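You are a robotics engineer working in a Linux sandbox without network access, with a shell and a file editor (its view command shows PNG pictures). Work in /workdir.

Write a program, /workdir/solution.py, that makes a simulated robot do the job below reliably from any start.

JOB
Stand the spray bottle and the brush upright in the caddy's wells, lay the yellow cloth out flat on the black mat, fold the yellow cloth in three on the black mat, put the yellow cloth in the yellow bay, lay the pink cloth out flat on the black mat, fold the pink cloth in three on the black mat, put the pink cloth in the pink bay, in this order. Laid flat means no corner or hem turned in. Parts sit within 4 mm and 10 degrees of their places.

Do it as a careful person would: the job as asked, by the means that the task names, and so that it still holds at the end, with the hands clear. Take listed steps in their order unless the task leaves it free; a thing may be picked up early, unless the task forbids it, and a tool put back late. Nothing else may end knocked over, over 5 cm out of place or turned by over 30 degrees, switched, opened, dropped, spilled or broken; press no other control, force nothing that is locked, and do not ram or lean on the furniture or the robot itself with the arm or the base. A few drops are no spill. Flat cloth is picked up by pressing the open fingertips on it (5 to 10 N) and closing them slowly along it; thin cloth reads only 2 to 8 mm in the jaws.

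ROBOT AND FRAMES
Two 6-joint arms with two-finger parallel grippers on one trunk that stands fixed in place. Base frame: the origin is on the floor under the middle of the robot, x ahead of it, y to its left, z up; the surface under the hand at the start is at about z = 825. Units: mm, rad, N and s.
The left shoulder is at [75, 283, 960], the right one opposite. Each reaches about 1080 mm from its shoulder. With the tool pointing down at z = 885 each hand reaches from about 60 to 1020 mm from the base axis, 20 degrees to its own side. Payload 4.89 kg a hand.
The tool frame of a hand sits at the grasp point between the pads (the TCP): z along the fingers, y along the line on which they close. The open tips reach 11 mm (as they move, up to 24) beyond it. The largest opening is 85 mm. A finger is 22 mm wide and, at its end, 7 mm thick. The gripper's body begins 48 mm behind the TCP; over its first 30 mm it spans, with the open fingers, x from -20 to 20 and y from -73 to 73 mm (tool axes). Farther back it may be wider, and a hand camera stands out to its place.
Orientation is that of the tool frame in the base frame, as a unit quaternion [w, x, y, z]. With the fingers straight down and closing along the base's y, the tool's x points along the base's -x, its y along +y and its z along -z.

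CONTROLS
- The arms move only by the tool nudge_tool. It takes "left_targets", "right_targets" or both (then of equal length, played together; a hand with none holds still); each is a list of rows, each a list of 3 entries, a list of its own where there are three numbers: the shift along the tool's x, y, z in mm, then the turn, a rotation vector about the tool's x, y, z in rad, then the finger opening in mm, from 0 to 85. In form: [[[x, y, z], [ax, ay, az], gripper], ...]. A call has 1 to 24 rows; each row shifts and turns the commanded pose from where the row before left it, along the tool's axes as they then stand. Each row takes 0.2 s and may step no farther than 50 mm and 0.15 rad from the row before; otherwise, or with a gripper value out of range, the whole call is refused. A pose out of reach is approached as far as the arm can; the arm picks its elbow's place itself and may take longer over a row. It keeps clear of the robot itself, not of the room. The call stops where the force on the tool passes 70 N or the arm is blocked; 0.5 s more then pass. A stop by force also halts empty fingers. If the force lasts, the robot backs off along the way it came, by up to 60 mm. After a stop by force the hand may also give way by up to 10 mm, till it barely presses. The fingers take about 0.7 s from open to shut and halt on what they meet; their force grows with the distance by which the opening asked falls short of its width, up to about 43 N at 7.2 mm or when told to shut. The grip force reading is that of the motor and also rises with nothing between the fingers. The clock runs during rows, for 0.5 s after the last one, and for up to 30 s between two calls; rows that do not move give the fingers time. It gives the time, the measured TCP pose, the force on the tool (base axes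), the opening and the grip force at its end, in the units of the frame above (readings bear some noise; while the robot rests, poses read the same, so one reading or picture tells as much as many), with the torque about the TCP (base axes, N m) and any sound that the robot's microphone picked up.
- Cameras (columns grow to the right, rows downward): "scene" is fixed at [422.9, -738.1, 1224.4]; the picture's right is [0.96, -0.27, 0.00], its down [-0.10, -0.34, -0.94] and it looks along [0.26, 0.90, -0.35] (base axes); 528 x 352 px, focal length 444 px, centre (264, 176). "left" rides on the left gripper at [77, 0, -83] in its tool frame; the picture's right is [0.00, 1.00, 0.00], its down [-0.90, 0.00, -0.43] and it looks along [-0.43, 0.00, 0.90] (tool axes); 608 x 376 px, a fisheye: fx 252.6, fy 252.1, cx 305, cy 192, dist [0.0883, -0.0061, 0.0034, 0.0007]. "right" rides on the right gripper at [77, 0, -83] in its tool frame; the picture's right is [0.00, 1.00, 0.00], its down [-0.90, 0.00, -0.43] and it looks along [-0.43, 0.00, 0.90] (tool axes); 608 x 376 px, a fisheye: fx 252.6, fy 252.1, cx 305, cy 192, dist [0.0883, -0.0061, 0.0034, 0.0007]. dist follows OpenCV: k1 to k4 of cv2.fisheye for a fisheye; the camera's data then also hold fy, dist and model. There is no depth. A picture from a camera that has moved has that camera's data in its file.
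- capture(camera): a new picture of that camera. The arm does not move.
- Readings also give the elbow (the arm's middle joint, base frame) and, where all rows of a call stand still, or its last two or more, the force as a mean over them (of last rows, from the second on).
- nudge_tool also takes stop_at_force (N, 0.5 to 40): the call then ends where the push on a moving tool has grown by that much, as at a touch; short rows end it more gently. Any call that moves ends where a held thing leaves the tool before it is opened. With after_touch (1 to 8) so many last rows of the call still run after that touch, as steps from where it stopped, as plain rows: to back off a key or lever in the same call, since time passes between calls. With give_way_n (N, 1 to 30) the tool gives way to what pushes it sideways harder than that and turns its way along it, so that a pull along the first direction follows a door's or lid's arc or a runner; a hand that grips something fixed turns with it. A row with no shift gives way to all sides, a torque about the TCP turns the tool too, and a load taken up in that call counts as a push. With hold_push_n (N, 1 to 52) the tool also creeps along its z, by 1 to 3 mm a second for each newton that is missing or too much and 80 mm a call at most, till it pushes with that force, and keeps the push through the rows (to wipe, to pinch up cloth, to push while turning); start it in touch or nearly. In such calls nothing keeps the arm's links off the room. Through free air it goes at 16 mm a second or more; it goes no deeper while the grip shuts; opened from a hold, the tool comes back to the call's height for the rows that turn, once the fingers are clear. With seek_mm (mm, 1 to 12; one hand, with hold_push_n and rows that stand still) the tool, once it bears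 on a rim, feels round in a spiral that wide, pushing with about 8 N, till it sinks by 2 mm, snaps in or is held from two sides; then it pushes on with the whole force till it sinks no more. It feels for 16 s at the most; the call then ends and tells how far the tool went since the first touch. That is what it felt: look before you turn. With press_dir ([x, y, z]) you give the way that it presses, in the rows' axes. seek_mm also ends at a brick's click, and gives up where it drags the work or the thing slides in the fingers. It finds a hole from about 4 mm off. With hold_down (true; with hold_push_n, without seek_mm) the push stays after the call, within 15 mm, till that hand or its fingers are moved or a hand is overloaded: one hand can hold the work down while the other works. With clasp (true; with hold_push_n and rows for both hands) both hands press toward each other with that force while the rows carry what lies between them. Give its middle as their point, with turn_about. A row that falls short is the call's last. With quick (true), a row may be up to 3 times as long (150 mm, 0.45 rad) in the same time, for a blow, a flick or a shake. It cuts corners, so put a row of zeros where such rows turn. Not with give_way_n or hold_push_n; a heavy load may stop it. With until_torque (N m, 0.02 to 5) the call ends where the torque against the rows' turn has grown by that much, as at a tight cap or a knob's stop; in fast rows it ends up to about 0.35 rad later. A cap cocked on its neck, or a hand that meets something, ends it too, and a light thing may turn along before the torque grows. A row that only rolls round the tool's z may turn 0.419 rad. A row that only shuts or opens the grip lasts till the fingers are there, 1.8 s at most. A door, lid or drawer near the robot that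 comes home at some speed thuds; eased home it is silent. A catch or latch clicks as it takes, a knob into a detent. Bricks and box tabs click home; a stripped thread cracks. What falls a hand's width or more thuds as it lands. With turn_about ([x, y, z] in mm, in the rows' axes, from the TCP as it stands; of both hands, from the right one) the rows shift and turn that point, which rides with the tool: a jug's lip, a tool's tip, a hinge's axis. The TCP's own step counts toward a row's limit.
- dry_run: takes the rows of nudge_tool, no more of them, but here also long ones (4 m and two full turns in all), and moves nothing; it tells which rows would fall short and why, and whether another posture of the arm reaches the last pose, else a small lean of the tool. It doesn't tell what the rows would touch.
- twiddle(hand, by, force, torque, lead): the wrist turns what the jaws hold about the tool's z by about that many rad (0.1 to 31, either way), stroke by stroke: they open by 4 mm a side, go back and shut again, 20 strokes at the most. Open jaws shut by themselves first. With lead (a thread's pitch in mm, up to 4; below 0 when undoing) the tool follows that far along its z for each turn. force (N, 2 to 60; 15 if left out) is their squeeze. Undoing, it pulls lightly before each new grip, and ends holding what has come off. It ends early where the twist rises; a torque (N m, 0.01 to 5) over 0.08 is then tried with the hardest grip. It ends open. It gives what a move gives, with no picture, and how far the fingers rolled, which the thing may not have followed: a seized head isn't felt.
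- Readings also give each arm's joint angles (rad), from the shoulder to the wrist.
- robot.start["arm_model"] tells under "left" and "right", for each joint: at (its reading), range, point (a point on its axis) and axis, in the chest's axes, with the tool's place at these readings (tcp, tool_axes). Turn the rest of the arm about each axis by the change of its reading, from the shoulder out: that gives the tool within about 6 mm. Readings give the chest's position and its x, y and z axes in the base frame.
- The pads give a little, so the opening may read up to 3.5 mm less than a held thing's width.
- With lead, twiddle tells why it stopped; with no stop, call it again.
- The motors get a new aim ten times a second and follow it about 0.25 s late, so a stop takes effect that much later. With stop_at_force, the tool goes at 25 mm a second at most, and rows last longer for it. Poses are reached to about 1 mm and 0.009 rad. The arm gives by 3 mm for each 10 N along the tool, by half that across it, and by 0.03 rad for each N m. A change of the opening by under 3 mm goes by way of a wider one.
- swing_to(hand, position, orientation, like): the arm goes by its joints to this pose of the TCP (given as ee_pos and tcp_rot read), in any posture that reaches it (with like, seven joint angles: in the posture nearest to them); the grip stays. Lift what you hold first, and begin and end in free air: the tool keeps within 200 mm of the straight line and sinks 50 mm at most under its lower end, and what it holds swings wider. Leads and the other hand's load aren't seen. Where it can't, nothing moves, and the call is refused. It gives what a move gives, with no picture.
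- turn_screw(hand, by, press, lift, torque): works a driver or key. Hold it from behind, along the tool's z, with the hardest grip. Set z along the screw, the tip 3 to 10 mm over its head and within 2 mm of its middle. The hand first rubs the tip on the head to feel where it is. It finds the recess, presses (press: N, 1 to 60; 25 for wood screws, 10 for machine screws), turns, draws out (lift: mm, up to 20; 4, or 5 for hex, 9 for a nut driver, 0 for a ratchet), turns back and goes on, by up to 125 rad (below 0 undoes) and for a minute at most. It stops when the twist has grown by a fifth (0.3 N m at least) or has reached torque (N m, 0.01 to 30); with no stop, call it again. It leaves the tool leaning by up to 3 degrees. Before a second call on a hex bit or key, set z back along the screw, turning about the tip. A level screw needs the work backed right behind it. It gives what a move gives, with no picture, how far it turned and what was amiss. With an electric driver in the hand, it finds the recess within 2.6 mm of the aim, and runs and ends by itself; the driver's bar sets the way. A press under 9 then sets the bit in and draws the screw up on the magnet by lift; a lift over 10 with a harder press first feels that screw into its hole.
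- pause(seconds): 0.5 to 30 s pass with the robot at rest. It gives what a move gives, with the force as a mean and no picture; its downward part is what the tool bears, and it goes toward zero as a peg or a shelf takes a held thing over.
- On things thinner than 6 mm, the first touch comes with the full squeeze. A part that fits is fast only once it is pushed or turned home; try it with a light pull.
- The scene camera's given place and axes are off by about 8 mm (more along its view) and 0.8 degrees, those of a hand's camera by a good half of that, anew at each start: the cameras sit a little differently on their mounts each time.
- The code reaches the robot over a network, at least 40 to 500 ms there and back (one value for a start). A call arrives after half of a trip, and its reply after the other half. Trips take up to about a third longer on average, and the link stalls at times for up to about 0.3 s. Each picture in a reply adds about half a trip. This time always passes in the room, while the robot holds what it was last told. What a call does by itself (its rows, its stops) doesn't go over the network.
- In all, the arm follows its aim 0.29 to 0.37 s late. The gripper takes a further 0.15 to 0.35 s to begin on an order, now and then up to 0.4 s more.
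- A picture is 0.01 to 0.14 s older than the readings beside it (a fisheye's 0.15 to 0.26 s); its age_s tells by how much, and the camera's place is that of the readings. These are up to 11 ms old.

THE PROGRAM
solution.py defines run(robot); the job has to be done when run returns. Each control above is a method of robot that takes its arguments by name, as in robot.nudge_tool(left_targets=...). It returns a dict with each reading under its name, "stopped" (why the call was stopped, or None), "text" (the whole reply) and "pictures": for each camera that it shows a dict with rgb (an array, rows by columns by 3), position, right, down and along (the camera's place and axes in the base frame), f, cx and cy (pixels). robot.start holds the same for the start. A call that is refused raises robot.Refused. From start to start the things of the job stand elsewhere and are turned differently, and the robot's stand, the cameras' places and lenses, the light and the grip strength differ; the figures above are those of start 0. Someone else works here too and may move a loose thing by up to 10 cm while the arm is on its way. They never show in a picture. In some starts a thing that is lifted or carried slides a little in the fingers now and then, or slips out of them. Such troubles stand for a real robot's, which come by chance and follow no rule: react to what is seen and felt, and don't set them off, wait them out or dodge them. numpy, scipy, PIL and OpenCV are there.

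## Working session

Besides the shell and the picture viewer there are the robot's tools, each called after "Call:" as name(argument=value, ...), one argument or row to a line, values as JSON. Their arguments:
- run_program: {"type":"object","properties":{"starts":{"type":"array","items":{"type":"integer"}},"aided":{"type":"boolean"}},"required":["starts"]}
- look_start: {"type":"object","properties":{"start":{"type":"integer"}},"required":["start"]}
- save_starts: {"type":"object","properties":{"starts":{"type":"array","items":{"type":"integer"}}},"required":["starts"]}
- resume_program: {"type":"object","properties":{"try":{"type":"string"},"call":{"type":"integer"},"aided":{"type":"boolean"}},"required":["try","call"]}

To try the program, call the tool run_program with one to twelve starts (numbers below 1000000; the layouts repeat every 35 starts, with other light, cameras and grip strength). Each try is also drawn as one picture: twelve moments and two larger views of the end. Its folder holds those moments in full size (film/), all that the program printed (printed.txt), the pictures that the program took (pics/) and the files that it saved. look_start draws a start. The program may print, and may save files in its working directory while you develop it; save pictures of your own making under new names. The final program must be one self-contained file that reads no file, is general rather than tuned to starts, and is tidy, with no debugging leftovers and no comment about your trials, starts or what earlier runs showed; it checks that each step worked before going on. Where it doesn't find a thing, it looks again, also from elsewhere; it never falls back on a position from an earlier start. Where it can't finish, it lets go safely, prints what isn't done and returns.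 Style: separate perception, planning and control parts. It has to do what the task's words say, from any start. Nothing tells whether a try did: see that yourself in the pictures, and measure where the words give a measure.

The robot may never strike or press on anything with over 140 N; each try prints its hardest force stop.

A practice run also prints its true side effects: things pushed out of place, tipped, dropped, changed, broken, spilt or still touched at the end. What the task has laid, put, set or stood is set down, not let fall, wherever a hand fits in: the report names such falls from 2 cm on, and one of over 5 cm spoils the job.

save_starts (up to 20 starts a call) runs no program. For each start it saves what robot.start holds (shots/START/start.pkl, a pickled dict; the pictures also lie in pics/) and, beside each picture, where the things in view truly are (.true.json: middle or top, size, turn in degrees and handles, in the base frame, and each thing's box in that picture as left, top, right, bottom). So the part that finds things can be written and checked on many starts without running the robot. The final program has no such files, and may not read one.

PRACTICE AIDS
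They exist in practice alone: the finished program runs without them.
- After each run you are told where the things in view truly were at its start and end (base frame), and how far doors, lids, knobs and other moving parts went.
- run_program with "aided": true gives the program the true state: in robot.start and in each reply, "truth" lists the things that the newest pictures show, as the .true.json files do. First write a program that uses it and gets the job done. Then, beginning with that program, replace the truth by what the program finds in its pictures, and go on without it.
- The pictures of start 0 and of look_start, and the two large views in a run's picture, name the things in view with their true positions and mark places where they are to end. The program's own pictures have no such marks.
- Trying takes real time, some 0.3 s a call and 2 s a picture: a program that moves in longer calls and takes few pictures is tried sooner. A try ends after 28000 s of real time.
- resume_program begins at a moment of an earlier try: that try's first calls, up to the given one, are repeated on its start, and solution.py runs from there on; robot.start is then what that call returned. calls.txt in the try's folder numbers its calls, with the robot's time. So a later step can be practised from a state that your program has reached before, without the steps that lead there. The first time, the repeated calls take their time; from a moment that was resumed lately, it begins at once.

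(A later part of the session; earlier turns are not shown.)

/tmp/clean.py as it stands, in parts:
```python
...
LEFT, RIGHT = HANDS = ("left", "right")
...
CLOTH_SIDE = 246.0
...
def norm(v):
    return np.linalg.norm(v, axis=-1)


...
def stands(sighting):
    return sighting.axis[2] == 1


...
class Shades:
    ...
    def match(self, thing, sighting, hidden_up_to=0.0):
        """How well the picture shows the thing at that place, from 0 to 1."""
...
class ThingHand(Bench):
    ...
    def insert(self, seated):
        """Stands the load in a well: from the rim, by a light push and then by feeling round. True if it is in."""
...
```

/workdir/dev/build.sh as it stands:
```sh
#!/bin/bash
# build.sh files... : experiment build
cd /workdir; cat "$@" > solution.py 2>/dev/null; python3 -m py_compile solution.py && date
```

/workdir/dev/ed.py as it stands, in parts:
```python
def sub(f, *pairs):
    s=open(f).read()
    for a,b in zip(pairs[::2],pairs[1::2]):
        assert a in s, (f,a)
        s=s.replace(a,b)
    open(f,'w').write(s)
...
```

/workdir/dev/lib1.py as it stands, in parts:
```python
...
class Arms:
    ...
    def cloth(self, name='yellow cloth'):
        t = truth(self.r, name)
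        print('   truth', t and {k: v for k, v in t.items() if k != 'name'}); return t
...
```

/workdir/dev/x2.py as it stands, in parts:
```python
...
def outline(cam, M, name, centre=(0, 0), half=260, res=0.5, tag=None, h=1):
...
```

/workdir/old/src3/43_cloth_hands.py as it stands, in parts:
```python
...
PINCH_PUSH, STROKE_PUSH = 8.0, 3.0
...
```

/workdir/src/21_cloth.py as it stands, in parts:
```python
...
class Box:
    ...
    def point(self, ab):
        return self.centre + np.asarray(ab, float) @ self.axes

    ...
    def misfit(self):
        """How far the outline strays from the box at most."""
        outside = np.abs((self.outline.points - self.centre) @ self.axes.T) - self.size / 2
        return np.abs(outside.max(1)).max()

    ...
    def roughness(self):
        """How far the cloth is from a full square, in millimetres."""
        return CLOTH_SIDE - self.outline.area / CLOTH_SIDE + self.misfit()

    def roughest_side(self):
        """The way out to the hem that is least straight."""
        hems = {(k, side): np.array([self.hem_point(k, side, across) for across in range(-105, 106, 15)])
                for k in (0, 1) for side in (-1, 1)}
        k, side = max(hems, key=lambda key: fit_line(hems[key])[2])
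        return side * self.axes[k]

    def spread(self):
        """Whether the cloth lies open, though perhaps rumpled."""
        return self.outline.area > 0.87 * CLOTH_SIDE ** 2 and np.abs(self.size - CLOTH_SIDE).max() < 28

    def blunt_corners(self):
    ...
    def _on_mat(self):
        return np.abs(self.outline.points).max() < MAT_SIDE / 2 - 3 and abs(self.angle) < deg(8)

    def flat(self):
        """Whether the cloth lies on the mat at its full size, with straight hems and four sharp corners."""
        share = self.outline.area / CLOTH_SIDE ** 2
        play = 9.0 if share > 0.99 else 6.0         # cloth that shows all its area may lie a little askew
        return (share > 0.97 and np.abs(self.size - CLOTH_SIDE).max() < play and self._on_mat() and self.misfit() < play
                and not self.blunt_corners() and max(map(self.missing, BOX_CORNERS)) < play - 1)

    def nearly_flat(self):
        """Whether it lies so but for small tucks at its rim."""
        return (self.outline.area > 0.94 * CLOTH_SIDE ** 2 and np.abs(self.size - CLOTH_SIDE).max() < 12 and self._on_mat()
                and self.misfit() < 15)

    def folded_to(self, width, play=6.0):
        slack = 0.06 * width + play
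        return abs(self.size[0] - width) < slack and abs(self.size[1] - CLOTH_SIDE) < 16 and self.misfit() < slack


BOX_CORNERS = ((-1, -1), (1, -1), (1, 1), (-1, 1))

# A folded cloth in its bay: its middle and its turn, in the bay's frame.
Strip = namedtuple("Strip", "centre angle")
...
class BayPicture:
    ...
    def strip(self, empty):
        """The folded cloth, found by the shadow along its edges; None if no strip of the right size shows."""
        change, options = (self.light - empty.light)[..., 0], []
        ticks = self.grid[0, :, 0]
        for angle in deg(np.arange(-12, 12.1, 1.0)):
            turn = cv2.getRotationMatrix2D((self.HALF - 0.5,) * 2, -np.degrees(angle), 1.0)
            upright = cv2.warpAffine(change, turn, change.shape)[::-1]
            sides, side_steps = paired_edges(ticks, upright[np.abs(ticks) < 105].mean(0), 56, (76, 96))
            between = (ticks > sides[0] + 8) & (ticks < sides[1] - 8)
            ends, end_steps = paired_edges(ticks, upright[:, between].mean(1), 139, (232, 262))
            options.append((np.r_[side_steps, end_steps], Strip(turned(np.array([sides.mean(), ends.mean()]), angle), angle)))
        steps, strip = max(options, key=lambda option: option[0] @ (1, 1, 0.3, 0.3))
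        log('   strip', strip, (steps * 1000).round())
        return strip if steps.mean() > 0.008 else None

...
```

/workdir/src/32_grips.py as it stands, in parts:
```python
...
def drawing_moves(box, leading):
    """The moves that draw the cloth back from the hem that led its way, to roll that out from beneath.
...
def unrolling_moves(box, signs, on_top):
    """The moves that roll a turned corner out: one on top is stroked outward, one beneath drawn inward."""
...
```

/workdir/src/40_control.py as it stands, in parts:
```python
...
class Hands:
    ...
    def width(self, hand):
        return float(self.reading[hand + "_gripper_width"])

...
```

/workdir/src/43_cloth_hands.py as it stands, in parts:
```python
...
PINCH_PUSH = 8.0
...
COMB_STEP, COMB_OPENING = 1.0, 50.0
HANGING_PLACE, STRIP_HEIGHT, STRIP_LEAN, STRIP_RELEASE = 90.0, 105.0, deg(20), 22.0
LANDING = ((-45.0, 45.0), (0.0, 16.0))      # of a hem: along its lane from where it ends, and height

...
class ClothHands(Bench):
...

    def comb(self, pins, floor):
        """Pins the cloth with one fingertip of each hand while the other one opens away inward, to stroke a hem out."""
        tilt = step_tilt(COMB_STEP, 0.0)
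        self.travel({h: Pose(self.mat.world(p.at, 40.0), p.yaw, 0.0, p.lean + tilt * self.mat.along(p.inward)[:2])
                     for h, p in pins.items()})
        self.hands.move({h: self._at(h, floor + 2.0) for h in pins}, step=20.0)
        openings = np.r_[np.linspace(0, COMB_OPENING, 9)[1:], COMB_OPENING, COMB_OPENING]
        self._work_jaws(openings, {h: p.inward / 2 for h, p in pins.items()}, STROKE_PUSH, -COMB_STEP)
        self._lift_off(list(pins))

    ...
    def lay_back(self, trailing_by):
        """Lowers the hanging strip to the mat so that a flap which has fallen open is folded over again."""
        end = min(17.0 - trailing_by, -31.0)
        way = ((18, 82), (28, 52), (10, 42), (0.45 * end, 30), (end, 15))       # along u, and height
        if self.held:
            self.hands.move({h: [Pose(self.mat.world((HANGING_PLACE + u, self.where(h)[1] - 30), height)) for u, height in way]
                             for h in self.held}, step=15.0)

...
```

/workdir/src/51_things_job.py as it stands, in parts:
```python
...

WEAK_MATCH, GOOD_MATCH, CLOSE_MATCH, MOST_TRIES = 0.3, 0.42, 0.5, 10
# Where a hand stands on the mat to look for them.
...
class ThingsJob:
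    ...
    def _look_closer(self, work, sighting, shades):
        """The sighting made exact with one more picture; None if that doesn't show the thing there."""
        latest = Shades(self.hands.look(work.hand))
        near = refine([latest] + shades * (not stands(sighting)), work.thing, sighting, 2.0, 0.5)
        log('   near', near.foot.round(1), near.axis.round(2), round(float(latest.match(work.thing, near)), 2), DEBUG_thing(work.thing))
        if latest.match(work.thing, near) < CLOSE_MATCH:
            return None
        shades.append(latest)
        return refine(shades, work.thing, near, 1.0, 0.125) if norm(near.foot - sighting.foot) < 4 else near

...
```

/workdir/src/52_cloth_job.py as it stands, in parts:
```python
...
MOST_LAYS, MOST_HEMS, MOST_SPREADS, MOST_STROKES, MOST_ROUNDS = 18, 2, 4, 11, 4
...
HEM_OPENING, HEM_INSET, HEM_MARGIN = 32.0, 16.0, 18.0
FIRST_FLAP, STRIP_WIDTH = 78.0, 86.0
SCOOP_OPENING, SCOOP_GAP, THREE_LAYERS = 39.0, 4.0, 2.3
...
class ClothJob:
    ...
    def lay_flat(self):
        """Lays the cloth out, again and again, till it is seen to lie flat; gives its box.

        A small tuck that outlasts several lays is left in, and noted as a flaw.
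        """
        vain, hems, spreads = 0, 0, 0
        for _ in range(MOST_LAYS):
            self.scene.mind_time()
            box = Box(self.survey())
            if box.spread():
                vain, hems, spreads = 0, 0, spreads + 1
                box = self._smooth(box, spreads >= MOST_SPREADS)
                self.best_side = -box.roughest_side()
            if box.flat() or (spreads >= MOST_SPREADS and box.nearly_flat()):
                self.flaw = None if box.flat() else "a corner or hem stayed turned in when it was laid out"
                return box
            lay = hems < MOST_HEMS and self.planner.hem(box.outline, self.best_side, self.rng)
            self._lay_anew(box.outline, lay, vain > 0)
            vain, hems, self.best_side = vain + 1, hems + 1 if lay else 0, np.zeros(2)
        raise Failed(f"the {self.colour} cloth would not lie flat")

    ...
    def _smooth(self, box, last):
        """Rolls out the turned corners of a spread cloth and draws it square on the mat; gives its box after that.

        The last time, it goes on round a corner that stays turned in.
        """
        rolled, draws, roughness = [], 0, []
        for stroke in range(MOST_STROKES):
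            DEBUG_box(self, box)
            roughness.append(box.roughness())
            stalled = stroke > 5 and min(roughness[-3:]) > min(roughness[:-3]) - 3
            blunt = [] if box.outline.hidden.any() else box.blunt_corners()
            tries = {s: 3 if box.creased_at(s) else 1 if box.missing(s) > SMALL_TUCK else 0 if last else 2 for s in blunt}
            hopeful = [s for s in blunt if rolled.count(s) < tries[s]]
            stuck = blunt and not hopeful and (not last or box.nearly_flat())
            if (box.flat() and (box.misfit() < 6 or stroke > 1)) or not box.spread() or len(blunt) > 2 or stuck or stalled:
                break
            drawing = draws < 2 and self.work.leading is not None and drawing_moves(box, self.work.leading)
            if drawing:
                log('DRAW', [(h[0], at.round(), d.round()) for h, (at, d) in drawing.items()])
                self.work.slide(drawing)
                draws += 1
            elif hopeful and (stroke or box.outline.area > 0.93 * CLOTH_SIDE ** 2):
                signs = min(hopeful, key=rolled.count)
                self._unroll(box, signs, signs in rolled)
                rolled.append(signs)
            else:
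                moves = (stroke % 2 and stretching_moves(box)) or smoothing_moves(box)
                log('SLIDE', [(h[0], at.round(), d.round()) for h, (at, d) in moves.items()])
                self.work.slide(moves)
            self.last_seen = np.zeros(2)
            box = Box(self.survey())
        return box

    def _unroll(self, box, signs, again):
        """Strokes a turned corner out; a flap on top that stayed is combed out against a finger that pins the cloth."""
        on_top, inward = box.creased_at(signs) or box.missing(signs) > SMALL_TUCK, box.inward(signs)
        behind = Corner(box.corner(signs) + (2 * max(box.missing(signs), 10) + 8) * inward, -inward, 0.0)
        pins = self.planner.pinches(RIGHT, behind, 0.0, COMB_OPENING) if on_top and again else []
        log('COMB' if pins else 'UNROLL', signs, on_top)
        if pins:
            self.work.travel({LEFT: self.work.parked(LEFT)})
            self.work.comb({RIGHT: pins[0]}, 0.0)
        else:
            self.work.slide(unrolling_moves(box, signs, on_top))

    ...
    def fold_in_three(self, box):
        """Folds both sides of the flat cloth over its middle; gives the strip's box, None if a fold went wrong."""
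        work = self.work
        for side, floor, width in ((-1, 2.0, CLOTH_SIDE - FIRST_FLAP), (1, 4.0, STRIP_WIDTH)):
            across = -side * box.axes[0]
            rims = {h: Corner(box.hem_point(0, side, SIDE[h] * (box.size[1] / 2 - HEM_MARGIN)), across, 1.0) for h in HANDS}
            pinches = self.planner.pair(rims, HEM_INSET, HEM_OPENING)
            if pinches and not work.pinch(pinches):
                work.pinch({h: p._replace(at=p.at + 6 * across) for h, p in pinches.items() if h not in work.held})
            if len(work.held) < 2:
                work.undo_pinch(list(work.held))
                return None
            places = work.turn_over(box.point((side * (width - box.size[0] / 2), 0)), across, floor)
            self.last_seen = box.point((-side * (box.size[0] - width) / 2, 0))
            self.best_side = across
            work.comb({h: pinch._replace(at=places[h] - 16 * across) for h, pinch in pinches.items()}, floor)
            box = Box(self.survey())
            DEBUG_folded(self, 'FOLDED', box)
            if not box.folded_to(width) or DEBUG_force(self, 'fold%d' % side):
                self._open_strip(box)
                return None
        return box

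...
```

```bash
cd /workdir; cat dev/creases.py; cat dev/ed.py; cat dev/e0.py; cat dev/strip.py; cat dev/b.sh; ls runs | tail -40
```

```text
exec(open('/workdir/solution.py').read())
import glob,re,sys
rows=[]
for d in sorted(sum((glob.glob('/workdir/runs/%s_*'%r) for r in ('021','022','023','024')),[])):
    n=0;k=0
    for l in open(d+'/log.txt'):
        if l.startswith('view'): n=int(l.split()[1])
        if l.startswith('CLOTH'): colour=l.split()[1]
        if l.startswith('FLAT'): k=0
        if l.startswith('FOLDED'):
            k+=1; m=re.match(r'\w+ \[(.*?)\] \[(.*?)\] (\S+) (\S+)',l)
            im=cv2.imread(d+'/top_%02d.jpg'%n)[...,::-1].copy()
            c=np.array(m[1].split(),float); s=np.array(m[2].split(),float); a=np.radians(float(m[3])); ax=np.array([direction(a),perp(direction(a))])
            mask=cv2.morphologyEx(colour_mask(im,colour).astype(np.uint8),cv2.MORPH_OPEN,disc(3)); mask[:,int((270+172)*2):]=0
            rim=max(cv2.findContours(mask,cv2.RETR_EXTERNAL,cv2.CHAIN_APPROX_NONE)[0],key=cv2.contourArea)
            rows.append((k,int(find_creases(im,rim)[::2,::2].sum()),d[14:17]+d[-4:]+':%d'%n,s[0],float(m[4])))
for k in (1,2):
    R=sorted(r for r in rows if r[0]==k); print(k,len(R),np.percentile([r[1] for r in R],[10,50,75,90]))
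    print(' '.join('%s c%d w%d m%d;'%(r[2],r[1],r[3],r[4]) for r in R[-16:]))
    print('misfit',' '.join('%s c%d w%d m%d;'%(r[2],r[1],r[3],r[4]) for r in sorted(R,key=lambda r:r[4])[-12:]))
    open('/tmp/top%d'%k,'w').write(' '.join(r[2] for r in R[-16:]))
def sub(f, *pairs):
    s=open(f).read()
    for a,b in zip(pairs[::2],pairs[1::2]):
        assert a in s, (f,a)
        s=s.replace(a,b)
    open(f,'w').write(s)
def cut(f,a,b,new):
    s=open(f).read(); i=s.index(a); j=s.index(b,i) if b else len(s); open(f,'w').write(s[:i]+new+s[j:])
MOST_SECONDS = 1400.0
"""Builds the tidy program from src/: all hooks for practice are taken out."""
import re, glob, sys
s = ''.join(open(f).read() for f in sorted(glob.glob('/workdir/src/[0-9]*.py')))
s = s.replace('default_rng(VAR)', 'default_rng(0)').replace('DEBUG_colours()', 'DYES')
s = re.sub(r" (and not|or) DEBUG_force\(self, '[^']*'( % side)?\)", '', s)
s = s.replace(" + 14 * DEBUG_force(self, 'flap ' + hand)", '')
s = re.sub(r"DEBUG_drop\(self, thing, (.*)\)\)$", r"\1)", s, flags=re.M)
s = re.sub(r"; (say|log|DEBUG_\w+)\(.*$", '', s, flags=re.M)
s = re.sub(r"^ *((if|for) [^\n]*: |robot = )?(say|log|DEBUG_\w+)\(.*\n", '', s, flags=re.M)
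assert not re.search(r'DEBUG|\bVAR\b|\bsay\(|[^.]\blog\(', s), re.findall(r'.*(?:DEBUG|\bVAR\b|\bsay\(|[^.]\blog\().*', s)
compile(s, 'solution.py', 'exec')
open(sys.argv[1], 'w').write(s)
#!/bin/bash
cd /workdir; dev/build.sh src/[0-9]*.py "$@"
022_start1180
022_start1181
022_start1182
022_start1183
022_start1184
022_start1185
022_start1186
022_start1187
022_start1188
022_start1189
022_start1190
023_start1191
023_start1192
023_start1193
023_start1194
023_start1195
023_start1196
023_start1197
023_start1198
023_start1199
023_start1200
023_start1201
023_start1202
024_start1203
024_start1204
024_start1205
024_start1206
024_start1207
024_start1208
024_start1209
024_start1210
024_start1211
024_start1212
024_start1213
024_start1214
tmp_start1170
tmp_start1171
tmp_start1172
tmp_start1173
tmp_start1175
```

```bash
cd /workdir; cat dev/dbg.py; cat src/10_geometry.py | head -60
```

```text
import time, json, os
T0 = time.time()
def truth(r, name):
    for t in r.get('truth') or []:
        if t['name'] == name: return t
def log(*a):
    with open('log.txt', 'a') as f: print(*a, file=f)
def say(H, tag, *hs):
    r = H.reading
    log(tag, 't', r['t'], *[f"{h[0]} w{r[h + '_gripper_width']}" for h in hs], 'wall %.0f' % (time.time() - T0))
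def load_view(f, hand=None, opening=85, mount=np.zeros(6)):
    p = json.load(open(f[:-4] + '.json')); p['rgb'] = cv2.imread(f)[..., ::-1].copy()
    return View(p, hand or ('left' if 'left' in f else 'right'), opening, mount)
np.set_printoptions(precision=2, suppress=True, linewidth=160)
_n = [0]
def DEBUG_outline(rgb, grid, o, tag=''):
    img = np.ascontiguousarray(rgb[..., ::-1]); step = grid[0, 1, 0] - grid[0, 0, 0]
    px = lambda p: (int((p[0] - grid[0, 0, 0]) / step), int((grid[0, 0, 1] - p[1]) / step))
    for p in o.points[::6]: cv2.circle(img, px(p), 1, (255, 255, 0))
    for p in o.points[o.hidden]: cv2.circle(img, px(p), 1, (255, 0, 255))
    for k in o.corners:
        cv2.line(img, px(k.at - 3 * k.inward), px(k.at - 14 * k.inward), (0, 0, 255), 2)
        cv2.putText(img, '%d' % (100 * k.trust), px(k.at - 22 * k.inward), 0, 1.1, (0, 200, 0), 3)
    cv2.putText(img, 'A=%d' % (o.area / 100), (5, img.shape[0] - 10), 0, 1.2, (0, 0, 255), 2)
    _n[0] += 1
    cv2.imwrite('top_%02d%s.jpg' % (_n[0], tag), img)

def DEBUG_stop(H, part, arrived):
    st = H.reading['stopped']
    if st and 'as much as was asked' in st: return
    log('  !! SHORT', st, *[(h, p[-1].p.round(), round(float(np.degrees(p[-1].yaw))), H.pos(h), round(float(np.degrees(H.aim[h].yaw)))) for h, p in part.items()], H.reading['text'].split('chest axes')[-1][50:])
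def variant(robot):
    x = round(float(robot.start['pictures']['left']['position'][0]))
    return {517: 0, 485: 1, 482: 2, 483: 2, 305: 3, 545: 4, 477: 5}.get(x, 0)
def DEBUG_follow(H, hand, path, here, askew, options):
    with open('follow.txt', 'a') as f:
        print(H.reading['t'], hand, 'err', (here.p - path[-1].p).round(1), 'askew %.3f' % askew, 'laststep %.0f' % (norm(path[-1].p - path[-2].p) if len(path) > 1 else -1), 'F', H.force(hand), options, bool(H.reading['stopped']), file=f)
def DEBUG_gap(H, paths):
    g = H.least_gap(paths)
    if g < 10: log('  !! GAP', round(g), 't', H.reading['t'])
_s = [0]
def DEBUG_snap(H, hand, tag):
    _s[0] += 1; cv2.imwrite('s%02d_%s_%s.jpg' % (_s[0], hand[0], tag), H.look(hand).rgb[40:310, 155:455, ::-1])

def DEBUG_level(H, hands, idle):
    for h in hands:
        ax = direction(H.aim[h].yaw)
        log('   lvl', h[0], 'tilt %.1f' % (1000 * H.axes(h)[2, 1]), 'tq %.0f' % ((H.torque(h) - idle[h])[:2] @ ax), 'Fz %.1f' % H.force(h)[2], 'z %.1f' % (H.pos(h)[2] - 827 + tip_rise(H.aim[h].grip)))
def variant(robot): return int(robot.start['pictures']['left']['rgb'].astype(int).sum()) % 1009

def DEBUG_caddy(m, n, p, grow):
    side = {}
    for mi, ni, pi in zip(m, n, p): side.setdefault(('yp'[int(pi[0] > 0)], int(ni[0]), int(ni[1])), []).append(mi)
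    log('   caddyfit grow %.2f' % grow, {''.join(map(str, k)): (round(float(np.median(v)), 1), len(v)) for k, v in sorted(side.items())})
def DEBUG_well(thing, circle, good): log('   wellfit', thing.name, circle.round(2), good.sum())

def DEBUG_box(J, box):
    log('BOX', box.centre.round(), box.size.round(), round(np.degrees(box.angle), 1), [round(box.missing(s)) for s in BOX_CORNERS], [int(100 * box.tip(s).trust) for s in BOX_CORNERS], round(box.misfit(), 1), 'cr', len(box.outline.creases), 'A %.3f' % (box.outline.area / CLOTH_SIDE ** 2), DEBUG_true(J, J.mat))
def kinds(lay): return ''.join('Q' if abs(turned(lay.pinches[h].inward, lay.turns[h]) @ lay.lane.left) > 0.7 else 'P' for h in HANDS)
def DEBUG_drop(job, thing, poses): return poses

LAST = {}
def DEBUG_watch(robot):
    class R:
        start, Refused = robot.start, robot.Refused
        def __getattr__(s, k): return getattr(robot, k)
        def capture(s, **k):
            r = robot.capture(**k); LAST['r'] = r; return r
    return R()
def DEBUG_true(J, F):
    t = truth(LAST.get('r', {}), J.colour + ' cloth')
    if not t: return ''
    c = F.local(t['corners']); c = c[np.argsort(np.arctan2(*(c - c.mean(0))[:, 1::-1].T))]
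    return 'TRUE %s top %.0f %s' % (F.local(t['centre']).round(1), t['top_z'] - F.origin[2], ' '.join('%.0f,%.0f,%.0f' % tuple(p) for p in c))
def DEBUG_folded(J, tag, box):
    log(tag, box.centre.round(1), box.size.round(), round(np.degrees(box.angle), 1), round(box.misfit(), 1), box.folded_to(STRIP_WIDTH), DEBUG_true(J, J.mat))
NAMES = {'spray bottle': 'screen spray bottle', 'brush': 'dusting brush'}
def DEBUG_thing(thing):
    t = truth(LAST.get('r', {}), NAMES[thing.name])
    return 'TRUE %s top %s' % (t.get('centre'), t.get('top_z')) if t else ''
def DEBUG_begin(robot):
    global VAR
    robot = DEBUG_watch(robot); VAR = variant(robot); log('VAR', VAR); DEBUG_setup()
    return robot
def DEBUG_setup(): pass
def DEBUG_colours(): return DYES
FORCE = []
def DEBUG_force(J, what):
    if (J.colour, what) in FORCE:
        FORCE.remove((J.colour, what)); log('FORCED', what); return True
    return False
def DEBUG_lose(J):
    for h in HANDS:
        if DEBUG_force(J, 'lose ' + h): J.hands.move({h: Pose(grip=20.0)}); J.hands.move({h: Pose(J.hands.aim[h].p + 25 * UP)}); J.hands.move({h: [Pose(grip=0.0), Pose(J.hands.aim[h].p - 25 * UP)]}, rest=3)
def DEBUG_bay(J, view):
    import pickle
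    _s[0] += 1; t = truth(LAST.get('r', {}), J.colour + ' cloth'); b = J._bay()
    pickle.dump((view.__dict__, b.origin, b.yaw, J.colour, t), open('bay%02d.pkl' % _s[0], 'wb'))
    cv2.imwrite('bay%02d.jpg' % _s[0], view.from_above(b, square_grid((0, 0), 170, 0.7), 3.0)[0][..., ::-1])
from collections import namedtuple
from functools import partial
from itertools import permutations, product

import cv2
import numpy as np
from scipy.ndimage import gaussian_filter1d, map_coordinates, maximum_filter1d
from scipy.optimize import least_squares
from scipy.spatial.transform import Rotation

# ----------------------------------------------------------------------------
# Known sizes (mm) and shared geometry
# ----------------------------------------------------------------------------

LEFT, RIGHT = HANDS = ("left", "right")
OTHER = {LEFT: RIGHT, RIGHT: LEFT}
TABLE_Z = 825.0
MAT_SIDE, MAT_THICKNESS = 306.0, 2.0
TABLE_EDGE = -165.0             # on the mat's two sides toward the robot, from its middle
CLOTH_SIDE = 246.0
CADDY_SIZE, CADDY_FLOOR = np.array([244.0, 338.0]), 4.0
WALL_HEIGHT, WELL_HEIGHT, WELL_DEPTH = 22.0, 28.0, 24.5         # over the caddy's floor
BAYS = {"yellow": np.array([-60.0, 25.0]), "pink": np.array([60.0, 25.0])}      # in the caddy's frame
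BAY_SIZE = np.array([114.0, 280.0])
TIP = 24.0                      # nearly shut fingertips reach this far beyond the TCP
OPEN = 85.0
UP = np.array([0.0, 0.0, 1.0])
U, V = np.eye(2)

deg = np.radians
UPRIGHT = np.zeros(2)

# The place of a hand's shut fingertips, the heading that its camera looks toward, its opening and
# the lean of its fingers (a level vector: the way they point, as long as the angle). None: as before.
Pose = namedtuple("Pose", "p yaw grip lean", defaults=(None,) * 4)


class Failed(Exception):
    """A step that could not be done."""


def unit(v):
    v = np.asarray(v, float)
    return v / max(np.linalg.norm(v), 1e-9)


def norm(v):
    return np.linalg.norm(v, axis=-1)


def cross2(a, b):
    return a[..., 0] * b[..., 1] - a[..., 1] * b[..., 0]


def perp(v):
    return np.array([-v[1], v[0]])


def heading(v):
    return np.arctan2(v[1], v[0])
```

```bash
cd /workdir; python3 dev/creases.py; grep -h FOLDED runs/02[1-4]_*/log.txt | awk '{print}' | python3 -c "
import sys,re,numpy as np
W=[]
for l in sys.stdin:
    m=re.match(r'\w+ \[(.*?)\] \[(.*?)\] (\S+) (\S+)',l); s=np.array(m[2].split(),float); W.append((s[0],float(m[4])))
W=np.array(W); a=W[W[:,0]>125]; b=W[W[:,0]<=125]
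print(len(a),np.percentile(a[:,0],[5,10,25,50,75,90,95]),np.percentile(a[:,1],[50,75,90,95]))
print(len(b),np.percentile(b[:,0],[5,10,25,50,75,90,95]),np.percentile(b[:,1],[50,75,90,95]))
"
```

```text
1 111 [1089.  1402.  1531.5 1995. ]
0211170:27 c1722 w158 m6; 0221190:43 c1733 w163 m10; 0231193:39 c1762 w161 m8; 0221179:25 c1899 w145 m16; 0221181:21 c1995 w155 m4; 0231199:37 c1998 w159 m10; 0241209:42 c2124 w155 m26; 0221185:12 c2214 w156 m9; 0241207:37 c2782 w119 m10; 0221185:22 c2916 w149 m7; 0241206:64 c2918 w164 m33; 0241214:20 c3217 w158 m14; 0231198:46 c3327 w151 m25; 0241207:45 c3414 w154 m11; 0241207:32 c3626 w123 m9; 0211171:10 c3728 w149 m15;
misfit 0221190:43 c1733 w163 m10; 0231199:37 c1998 w159 m10; 0241207:45 c3414 w154 m11; 0241214:37 c1518 w167 m11; 0211175:12 c1680 w170 m14; 0211173:20 c1554 w169 m14; 0241214:20 c3217 w158 m14; 0211171:10 c3728 w149 m15; 0221179:25 c1899 w145 m16; 0231198:46 c3327 w151 m25; 0241209:42 c2124 w155 m26; 0241206:64 c2918 w164 m33;
2 102 [   0.   441.  1186.5 1723.3]
0211177:22 c1495 w90 m3; 0241209:18 c1500 w90 m2; 0231197:17 c1523 w90 m6; 0231202:21 c1601 w89 m4; 0231193:40 c1609 w86 m5; 0231201:11 c1736 w87 m5; 0221185:13 c1749 w84 m8; 0211170:54 c1800 w86 m19; 0241207:46 c1823 w93 m7; 0231201:24 c2087 w84 m5; 0221183:40 c2223 w79 m12; 0231200:33 c2336 w71 m7; 0231199:38 c2533 w85 m11; 0221181:22 c3118 w85 m4; 0211170:28 c3220 w70 m4; 0241214:21 c3908 w87 m8;
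misfit 0241214:21 c3908 w87 m8; 0221180:45 c1087 w88 m8; 0211178:16 c245 w80 m8; 0221185:13 c1749 w84 m8; 0231198:33 c1304 w89 m8; 0221190:44 c806 w88 m9; 0211175:13 c617 w81 m10; 0231199:38 c2533 w85 m11; 0221187:35 c1239 w86 m11; 0221183:40 c2223 w79 m12; 0241204:24 c220 w83 m12; 0211170:54 c1800 w86 m19;
109 [154.  156.8 162.  167.  168.  169.  170. ] [ 5.7   7.2  10.42 14.74]
104 [80.   80.   81.   84.   87.25 90.   91.  ] [ 5.    6.4   8.54 10.37]
```

```bash
cd /workdir; cp -r src old/src12; python3 - <<'E'
import sys; sys.path.insert(0,'dev')
from ed import *
sub('src/51_things_job.py',
"WEAK_MATCH, GOOD_MATCH, CLOSE_MATCH, MOST_TRIES = 0.3, 0.42, 0.5, 10",
"SAME_MATCH, WEAK_MATCH, GOOD_MATCH, CLOSE_MATCH, MOST_TRIES = 0.25, 0.3, 0.42, 0.5, 10",
"        if latest.match(work.thing, near) < CLOSE_MATCH:\n",
"        as_before = stands(sighting) and stands(near) and norm(near.foot - sighting.foot) < 5\n        if latest.match(work.thing, near) < (SAME_MATCH if as_before else CLOSE_MATCH):\n")
sub('src/43_cloth_hands.py',
"LANDING = ((-45.0, 45.0), (0.0, 16.0))      # of a hem: along its lane from where it ends, and height",
"LANDING = ((-41.0, 50.0), (4.0, 28.0), (-2.0, 16.0))    # of a hem: along its lane from where it ends, and height",
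"end = min(17.0 - trailing_by, -31.0)","end = min(22.0 - trailing_by, -28.0)",
"def comb(self, pins, floor):","def comb(self, pins, floor, push=STROKE_PUSH):",
"for h, p in pins.items()}, STROKE_PUSH, -COMB_STEP)","for h, p in pins.items()}, push, -COMB_STEP)")
sub('src/21_cloth.py',
'''    def spread(self):
        """Whether the cloth lies open, though perhaps rumpled."""
        return self.outline.area > 0.87 * CLOTH_SIDE ** 2 and np.abs(self.size - CLOTH_SIDE).max() < 28
''','''    def share(self):
        """How much of the cloth's area shows."""
        return self.outline.area / CLOTH_SIDE ** 2

    def spread(self):
        """Whether the cloth lies open, though perhaps rumpled."""
        return self.share() > 0.8 and np.abs(self.size - CLOTH_SIDE).max() < 50
''',
'''        share = self.outline.area / CLOTH_SIDE ** 2
        play = 9.0 if share > 0.99 else 6.0         # cloth that shows all its area may lie a little askew
        return (share > 0.97 and''','''        play = 9.0 if self.share() > 0.99 else 6.0          # cloth that shows all its area may lie a little askew
        return (self.share() > 0.97 and''',
'''        return (self.outline.area > 0.94 * CLOTH_SIDE ** 2 and np.abs(self.size - CLOTH_SIDE).max() < 12 and self._on_mat()
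                and self.misfit() < 15)
''','''        return self.share() > 0.94 and np.abs(self.size - CLOTH_SIDE).max() < 12 and self._on_mat() and self.misfit() < 15
''',
'''        slack = 0.06 * width + play
        return abs(self.size[0] - width) < slack and abs(self.size[1] - CLOTH_SIDE) < 16 and self.misfit() < slack
''','''        """Whether the cloth is a smooth rectangle of its full length and this width."""
        return (abs(self.size[0] - width) < 0.06 * width + play and abs(self.size[1] - CLOTH_SIDE) < 16
                and self.misfit() < 0.04 * width + play + 1.5 and len(self.outline.creases) < MOST_CREASES)
''',
'''BOX_CORNERS = ((-1, -1), (1, -1), (1, 1), (-1, 1))
''','''BOX_CORNERS = ((-1, -1), (1, -1), (1, 1), (-1, 1))
MOST_CREASES = 2400             # square millimetres of shadow on a neat fold
''',
"56, (76, 96))","57, (76, 100))")
sub('src/52_cloth_job.py',
"FIRST_FLAP, STRIP_WIDTH = 78.0, 86.0","FIRST_FLAP, STRIP_WIDTH = 79.0, 88.5\nWELL_SPREAD = 0.87              # share of its area that a cloth shows if smoothing is worth going on with",
'''            if box.spread():
                vain, hems, spreads = 0, 0, spreads + 1
                box = self._smooth(box, spreads >= MOST_SPREADS)
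                self.best_side = -box.roughest_side()
''','''            if box.spread():
                laid, box = box, self._smooth(box, spreads + 1 >= MOST_SPREADS)
                if max(laid.share(), box.share()) > WELL_SPREAD:
                    vain, hems, spreads = 0, 0, spreads + 1
                self.best_side = -box.roughest_side()
''',
'''        rolled, draws, roughness = [], 0, []
''','''        rolled, draws, roughness, most_shown = [], 0, [], 0.0
''',
'''            stalled = stroke > 5 and min(roughness[-3:]) > min(roughness[:-3]) - 3
''','''            most_shown = max(most_shown, box.share())
            stalled = stroke > 5 and min(roughness[-3:]) > min(roughness[:-3]) - 3
''',
'''            if (box.flat() and (box.misfit() < 6 or stroke > 1)) or not box.spread() or len(blunt) > 2 or stuck or stalled:
                break
            drawing = draws < 2 and self.work.leading is not None and drawing_moves(box, self.work.leading)
''','''            drawing = draws < 2 and self.work.leading is not None and drawing_moves(box, self.work.leading)
            hopeless = not box.spread() or len(blunt) > 2 or (most_shown < WELL_SPREAD and not drawing)
            if (box.flat() and (box.misfit() < 6 or stroke > 1)) or hopeless or stuck or stalled:
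                break
''',
"box.outline.area > 0.93 * CLOTH_SIDE ** 2","box.share() > 0.93",
"self._unroll(box, signs, signs in rolled)","self._unroll(box, signs, rolled.count(signs))",
'''    def _unroll(self, box, signs, again):
        """Strokes a turned corner out; a flap on top that stayed is combed out against a finger that pins the cloth."""
''','''    def _unroll(self, box, signs, tried):
        """Strokes a turned corner out, as one on top unless it seems to lie beneath and has not been tried.

        A flap on top that has stayed is combed out against a finger that pins the cloth.
        """
''',
"if on_top and again else []","if on_top and tried else []",
"self.work.comb({RIGHT: pins[0]}, 0.0)","self.work.comb({RIGHT: pins[0]}, 0.0, STROKE_PUSH if tried == 1 else PINCH_PUSH)",
"unrolling_moves(box, signs, on_top))","unrolling_moves(box, signs, on_top or tried > 0))",
)
E
grep -n "STRIP_WIDTH\|FIRST_FLAP" src/*
```

```text
src/52_cloth_job.py:11:FIRST_FLAP, STRIP_WIDTH = 79.0, 88.5
src/52_cloth_job.py:212:        for side, floor, width in ((-1, 2.0, CLOTH_SIDE - FIRST_FLAP), (1, 4.0, STRIP_WIDTH)):
src/52_cloth_job.py:273:            if not box.folded_to(STRIP_WIDTH, 15.0):
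```

```bash
cd /workdir; python3 - <<'E'
import sys; sys.path.insert(0,'dev')
from ed import *
sub('src/52_cloth_job.py',
"FIRST_FLAP, STRIP_WIDTH = 79.0, 88.5\n","FIRST_FLAP, STRIP_WIDTH, SECOND_BEND = 79.0, 86.0, 3.0      # the second fold draws its hinge in a little\n",
"for side, floor, width in ((-1, 2.0, CLOTH_SIDE - FIRST_FLAP), (1, 4.0, STRIP_WIDTH)):","for side, floor, width, bend in ((-1, 2.0, CLOTH_SIDE - FIRST_FLAP, 0.0), (1, 4.0, STRIP_WIDTH, SECOND_BEND)):",
"box.point((side * (width - box.size[0] / 2), 0)), across, floor)","box.point((side * (width + bend - box.size[0] / 2), 0)), across, floor)")
E
sed -n 205,235p src/52_cloth_job.py; cat dev/fake.py | head -80; cat dev/lg.sh
```

```text
            self.work.slide(unrolling_moves(box, signs, on_top or tried > 0))

    # Folding

    def fold_in_three(self, box):
        """Folds both sides of the flat cloth over its middle; gives the strip's box, None if a fold went wrong."""
        work = self.work
        for side, floor, width, bend in ((-1, 2.0, CLOTH_SIDE - FIRST_FLAP, 0.0), (1, 4.0, STRIP_WIDTH, SECOND_BEND)):
            across = -side * box.axes[0]
            rims = {h: Corner(box.hem_point(0, side, SIDE[h] * (box.size[1] / 2 - HEM_MARGIN)), across, 1.0) for h in HANDS}
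            pinches = self.planner.pair(rims, HEM_INSET, HEM_OPENING)
            if pinches and not work.pinch(pinches):
                work.pinch({h: p._replace(at=p.at + 6 * across) for h, p in pinches.items() if h not in work.held})
            if len(work.held) < 2:
                work.undo_pinch(list(work.held))
                return None
            places = work.turn_over(box.point((side * (width + bend - box.size[0] / 2), 0)), across, floor)
            self.last_seen = box.point((-side * (box.size[0] - width) / 2, 0))
            self.best_side = across
            work.comb({h: pinch._replace(at=places[h] - 16 * across) for h, pinch in pinches.items()}, floor)
            box = Box(self.survey())
            DEBUG_folded(self, 'FOLDED', box)
            if not box.folded_to(width) or DEBUG_force(self, 'fold%d' % side):
                self._open_strip(box)
                return None
        return box

    def _open_strip(self, box):
        """Takes a badly folded strip by its top flap and lays it out again."""
        lay = box.size[0] < CLOTH_SIDE / 2 and self.planner.top_flap(box)
        log('OPEN', lay and lay.lane.drag)
"""Runs solution.py against a kinematic stand-in, with pictures redrawn from a flat drawing, to catch plain bugs."""
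import sys, pickle, os, glob, json
exec(open('/workdir/solution.py').read())
class Fake:
    class Refused(Exception): pass
    def __init__(s, start, states):
        s.start = pickle.load(open('/workdir/shots/%d/start.pkl' % start, 'rb')); s.r = {k: v for k, v in s.start.items() if k != 'pictures'}
        s.p = {h: np.array(s.r[h + '_ee_pos'], float) for h in HANDS}; s.R = {h: Rotation.from_quat([0, 1, 0, 0]).as_matrix() for h in HANDS}
        T = {t['name']: t for c in ('scene', 'left', 'right') for t in json.load(open(f'/workdir/shots/{start}/pics/000_{c}.true.json'))['things']}
        s.r['stopped'] = None; s.r['text'] = ''; s.calls = 0; s.states = states; s.M = Frame(T['black mat']['top'], deg(-45)); s.C = Frame(s.M.world((302, 27.6), 2), deg(-45))
        s.things = {th.name: [np.r_[T[n]['centre'][:2], 825.], UP.copy()] for th, n in ((BOTTLE, 'screen spray bottle'), (BRUSH, 'dusting brush'))}; s.held = None
        s.pinkat = s.M.local(T['pink cloth']['centre'])[:2]; s.worst = 99
        s.start = dict(s.start); s.start['pictures'] = {h: s.capture(h, s.start)['pictures'][h] for h in HANDS}
    def floor(s, p):
        for th in THINGS:
            if norm((s.C.world(th.well) - p)[:2]) < 2.5: return 829.
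            if norm((s.C.world(th.well) - p)[:2]) < 25: return 853.5
        return 827. if np.abs(s.M.local(p)[:2]).max() < 153 else 825.
    def nudge_tool(s, **k):
        s.calls += 1; n = None; s.r['stopped'] = None
        if k.get('stop_at_force') == 1.2:
            m = int(max(1, (215 - norm(s.p[LEFT] - s.p[RIGHT])) / 6)); k = {x: v[:m] for x, v in k.items() if 'targets' in x}; s.r['stopped'] = 'as much as was asked'
        for h in HANDS:
            rows = k.get(h + '_targets')
            if not rows: continue
            assert len(rows) <= 24 and n in (None, len(rows)); n = len(rows)
            for d, t, g in rows:
                assert norm(d) <= 50 and norm(t) <= 0.15 and 0 <= g <= 85, (d, t, g)
                s.p[h] = s.p[h] + s.R[h] @ d; s.R[h] = s.R[h] @ Rotation.from_rotvec(t).as_matrix()
                y, l = yaw_and_lean(s.R[h])
                tip = s.p[h] + 24 * s.R[h][:, 2]; st = norm(wrist(h, tip, l)[1] - SHOULDER[h])
                if st > 800: log('  !! REACH', h, s.M.local(tip).round(), round(st))
                if k.get('stop_at_force') == 1.2 and len([1 for x in HANDS if k.get(x + '_targets')]) == 2 and h == RIGHT and norm(s.p[LEFT] - s.p[RIGHT]) > 200: break
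                for th in THINGS:
                    f, a = s.things[th.name]
                    if h == LEFT and s.held and s.held[0] is th:
                        f, a = s.things[th.name] = [s.p[h] + s.R[h] @ s.held[1], s.R[h] @ s.held[2]]
                        if g > th.width:
                            s.held = None
                            if f[2] > s.floor(f) + 15: s.things[th.name] = [np.r_[f[:2], s.floor(f) + th.width / 2], np.r_[direction(f[0]), 0]]
                            else: s.things[th.name] = [np.r_[f[:2], s.floor(f)], UP.copy()]
                        elif k.get('stop_at_force') and f[2] < s.floor(f): s.r['stopped'] = 'as much as was asked'
                    elif h == LEFT and g < th.width and norm(np.cross(tip - f, a)) < 12 and 10 < (tip - f) @ a < th.length:
                        f = f - s.R[h][:, 1] * ((f - tip) @ s.R[h][:, 1]); s.held = (th, s.R[h].T @ (f - s.p[h]), s.R[h].T @ a)
                    else:
                        c, r = hand_balls(h, Pose(tip, y, g, l)); tc, tr = thing_balls(th, f, a)
                        gap = (norm(c[:, None] - tc) - r[:, None] - tr).min()
                        if gap < -3 and norm(np.cross(tip - f, a)) > 15: log('  !! HIT', h, th.name, round(gap), s.M.local(tip).round())
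                if s.r['stopped'] and k.get('stop_at_force'): break
            x, y, z, w = Rotation.from_matrix(s.R[h]).as_quat()
            s.r[h + '_ee_pos'] = s.p[h].round(1).tolist(); s.r[h + '_tcp_rot'] = [w, x, y, z]
            s.r[h + '_gripper_width'] = s.held[0].width - 2 if s.held and h == LEFT else max(g, 2.5 if 'STRIP' not in open('log.txt').read().split('CLOTH')[-1] else 5.0)
        s.r['t'] += 0.2 * n + 0.5
        return dict(s.r)
    def pause(s, seconds): return dict(s.r)
    def capture(s, camera, start=None):
        h = camera; pic = dict(s.start['pictures'][h]); R = s.R[h]
        pic.update(position=s.p[h] + R @ [77, 0, -83], right=R @ [0, 1, 0], down=R @ unit([-0.9, 0, -0.43]), along=R @ unit([-0.43, 0, 0.9]))
        v = View(pic, h, 85); px = np.stack(np.meshgrid(np.arange(608), np.arange(376)), -1)
        ray = v.ray(px); on = lambda F, hh: F.local(v.place + ray * (F.origin[2] + hh - v.place[2]) / ray[..., 2:])[..., :2]
        q = on(s.M, 0); img = np.full((376, 608, 3), 200, np.uint8); img[(np.abs(q) < 153).all(-1)] = 55
        RGB = {'yellow': (190, 150, 30), 'pink': (190, 90, 130)}
        c0, c1, c2 = on(s.C, 0), on(s.C, 22), on(s.C, 24.5)
        for name, b in BAYS.items(): img[(np.abs(c0 - b) < BAY_SIZE / 2).all(-1) & (np.abs(c1 - b) < BAY_SIZE / 2).all(-1)] = RGB[name]
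        for th in THINGS: img[norm(c2 - th.well) < th.bore / 2] = 110
        for name, poly in s.states(s).items():
            top = np.zeros((2400, 2400), np.uint8); cv2.fillPoly(top, [np.int32(np.array(poly, float) * 2 + 1000)], 1)
            i = np.clip(q * 2 + 1000, 0, 2399).astype(int); img[top[i[..., 1], i[..., 0]] > 0] = RGB[name] if s.M.local(s.C.origin)[0] - 122 > np.mean(poly, 0)[0] or np.mean(poly, 0)[1] > 200 else np.array(RGB[name]) * 1.15
        for th in sorted(THINGS, key=lambda th: -norm(s.things[th.name][0] - v.place)):
            f, a = s.things[th.name]; ac = unit(np.cross(a, [.6, 0, .8])); ring = direction(np.arange(0, 6.28, .2)).T @ np.array([ac, np.cross(a, ac)])
            for lo, hi, r, sh in sorted(th.parts, key=lambda p: -abs((p[0] + p[1]) / 2 - (v.place - f) @ a)):
                pts = v.project(np.concatenate([f + e * a + r * ring for e in (lo, hi)]))
                cv2.fillConvexPoly(img, cv2.convexHull(np.int32(pts * 16)), {BLUE: (40, 80, 160), DARK: (35, 35, 35), PALE: (190, 190, 190)}[sh], cv2.LINE_AA, 4)
        pic['rgb'] = cv2.GaussianBlur(img, (0, 0), 0.7); return {'pictures': {h: pic}}
def states(s):
    parts = (open('log.txt').read() if os.path.exists('log.txt') else '').split('CLOTH')[1:] + ['', '']
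    def one(t, heap, bay):
        if t.count(' over ') > 0: return np.array([(-41, -123), (41, -123), (41, 123), (-41, 123)]) + (302, 27.6) + BAYS[bay]
        if ' hoisted' in t: return [(80, -123), (100, -123), (100, 123), (80, 123)]
        if t.count(' flipped') == 2: return [(-42, -123), (42, -123), (42, 123), (-42, 123)]
#!/bin/bash
# lg.sh run start... : compact cloth log
r=$1; shift
for s in "$@"; do echo -n "== $s: "; sed -n '/CLOTH/,$p' runs/${r}_start$s/log.txt | grep -v 'caddyfit\|CADDY\| shut\| trailed\| laid\|stripfit\| flipped\| over \| bedded' | sed -E 's/wall [0-9]*//; s/^view ([0-9]+).*/#\1/; s/ t [0-9.]+ ([lr] )/ \1/; s/array|np.float64//g; s/\.([] ,])/\1/g; s/[(),]//g; s/ +/ /g; s/\[ /[/g; s/^SLIDE.*/SL/; s/^ pinched/p/; s/^BOX (\[[^]]*\]) (\[[^]]*\]) [-0-9.]+ (\[[^]]*\]) (\[[^]]*\]) ([0-9.]+) cr ([0-9]+) A 0?/B\3\4 m\5 c\6 /; s/ [lr] w/ /g; s/^ taut ([0-9]+).*/T\1/; s/^(HEM|ONE|DIAG|SECOND) \[\[?[-0-9 ]*\]/\1/' | cut -c1-${W:-70} | tr '\n' ';'; echo; done
```

```bash
cd /workdir; d=runs/024_start1203; ls $d | grep -v "^top_\|^bay" ; head -c 1500 $d/calls.txt; echo; wc $d/calls.txt; ls $d/pics | head; ls $d/pics | wc -l; cat $d/pics/$(ls $d/pics | grep json | sed -n 8p) | head -c 700; cat $d/printed.txt
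```

```text
calls.txt
film
film.png
follow.txt
log.txt
pics
printed.txt
solution.py
1 3.2 s nudge_tool
2 3.3 s capture
3 8.5 s nudge_tool
4 8.6 s capture
5 11.9 s nudge_tool
6 12.0 s capture
7 16.9 s nudge_tool
8 17.1 s capture
9 22.6 s nudge_tool
10 22.7 s capture
11 24.4 s nudge_tool
12 24.5 s capture
13 27.5 s nudge_tool
14 27.6 s capture
15 29.6 s nudge_tool
16 29.7 s capture
17 36.9 s nudge_tool
18 38.8 s nudge_tool
19 38.9 s capture
20 40.5 s nudge_tool
21 44.9 s nudge_tool
22 45.0 s capture
23 48.9 s nudge_tool
24 54.5 s nudge_tool
25 56.4 s nudge_tool
26 57.6 s nudge_tool
27 60.1 s nudge_tool
28 63.6 s nudge_tool
29 66.9 s nudge_tool
30 68.6 s nudge_tool
31 72.5 s nudge_tool
32 72.7 s capture
33 74.0 s nudge_tool
34 74.2 s capture
35 76.3 s nudge_tool
36 76.4 s capture
37 77.9 s nudge_tool
38 78.1 s capture
39 80.9 s nudge_tool
40 81.0 s capture
41 82.9 s nudge_tool
42 83.0 s capture
43 84.4 s nudge_tool
44 89.1 s nudge_tool
45 89.2 s capture
46 90.8 s nudge_tool
47 95.7 s nudge_tool
48 95.8 s capture
49 99.6 s nudge_tool
50 105.2 s nudge_tool
51 108.3 s nudge_tool
52 109.6 s nudge_tool
53 111.8 s nudge_tool
54 115.3 s nudge_tool
55 117.2 s nudge_tool
56 120.5 s nudge_tool
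57 122.4 s nudge_tool
58 126.7 s nudge_tool
59 126.8 s capture
60 128.3 s nudge_tool
61 128.4 s capture
62 130.5 s nudge_tool
63 130.6 s capture
64 135.5 s nudge_tool
65 135.6 s capture
66 136.9 s nudge_tool
67 140.1 s nudge_tool
68 141.2 s nudge_tool
69 144.7 s nudge_tool
70 145.8 s nudge_tool
71 146.7 s nudge_tool
72 150.8 s nudge_tool
73 155.1 s nudge_tool
74 158.4 s nudge_tool

  609  2436 13721 runs/024_start1203/calls.txt
000_left.json
000_left.png
000_right.json
000_right.png
000_scene.json
000_scene.png
002_left.json
002_left.png
005_left.json
005_left.png
178
{"position": [697.2, -116.8, 1164.9], "right": [0.71, 0.7042, 0.0019], "down": [0.6343, -0.6408, 0.4324], "along": [0.3057, -0.3058, -0.9016], "f": 252.6, "cx": 305.0, "cy": 192.0, "fy": 252.1, "dist": [0.0883, -0.0061, 0.0034, 0.0007], "model": "fisheye", "age_s": 0.228}Not done: lay out, fold and put away the pink cloth; it has taken too long.
```

```bash
cd /workdir; echo "MOST_SECONDS = 1500.0" > dev/e0.py; dev/b.sh dev/{dbg,e0}.py; (python3 dev/fake.py 3 0 2>&1 | tail -5) & (python3 dev/fake.py 7 0 2>&1 | tail -5); wait; tail -12 /tmp/f3/log.txt
```

```text
Both things stand in their wells and both cloths lie folded in their bays.
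['7', '0'] calls 270 t 562 [array([ -60., -144.,    0.]), array([  59.7, -144.1,    0. ])] []
Both things stand in their wells and both cloths lie folded in their bays.
['3', '0'] calls 270 t 560 [array([ -59.3, -143.9,    0. ]), array([  59.9, -143.7,    0. ])] []
CADDY [ 774.1 -152.   829. ] -45.05
   inwell spray bottle [ 1.  -0.5] 0.85
   inwell brush [0. 1.] 0.65
   caddyfit 292
CADDY [ 774.1 -152.   829. ] -45.01
   strip Strip(centre=array([0., 0.]), angle=np.float64(0.0)) [25. 25. 25. 25.]
INBAY (array([0., 0.]), np.float64(0.0)) True 
   caddyfit 217
CADDY [ 774.2 -152.1  829. ] -45.02
   strip Strip(centre=array([0., 0.]), angle=np.float64(0.0)) [25. 25. 25. 25.]
INBAY (array([0., 0.]), np.float64(0.0)) True 
END t 559.799999999999 wall 29
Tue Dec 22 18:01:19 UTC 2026
```

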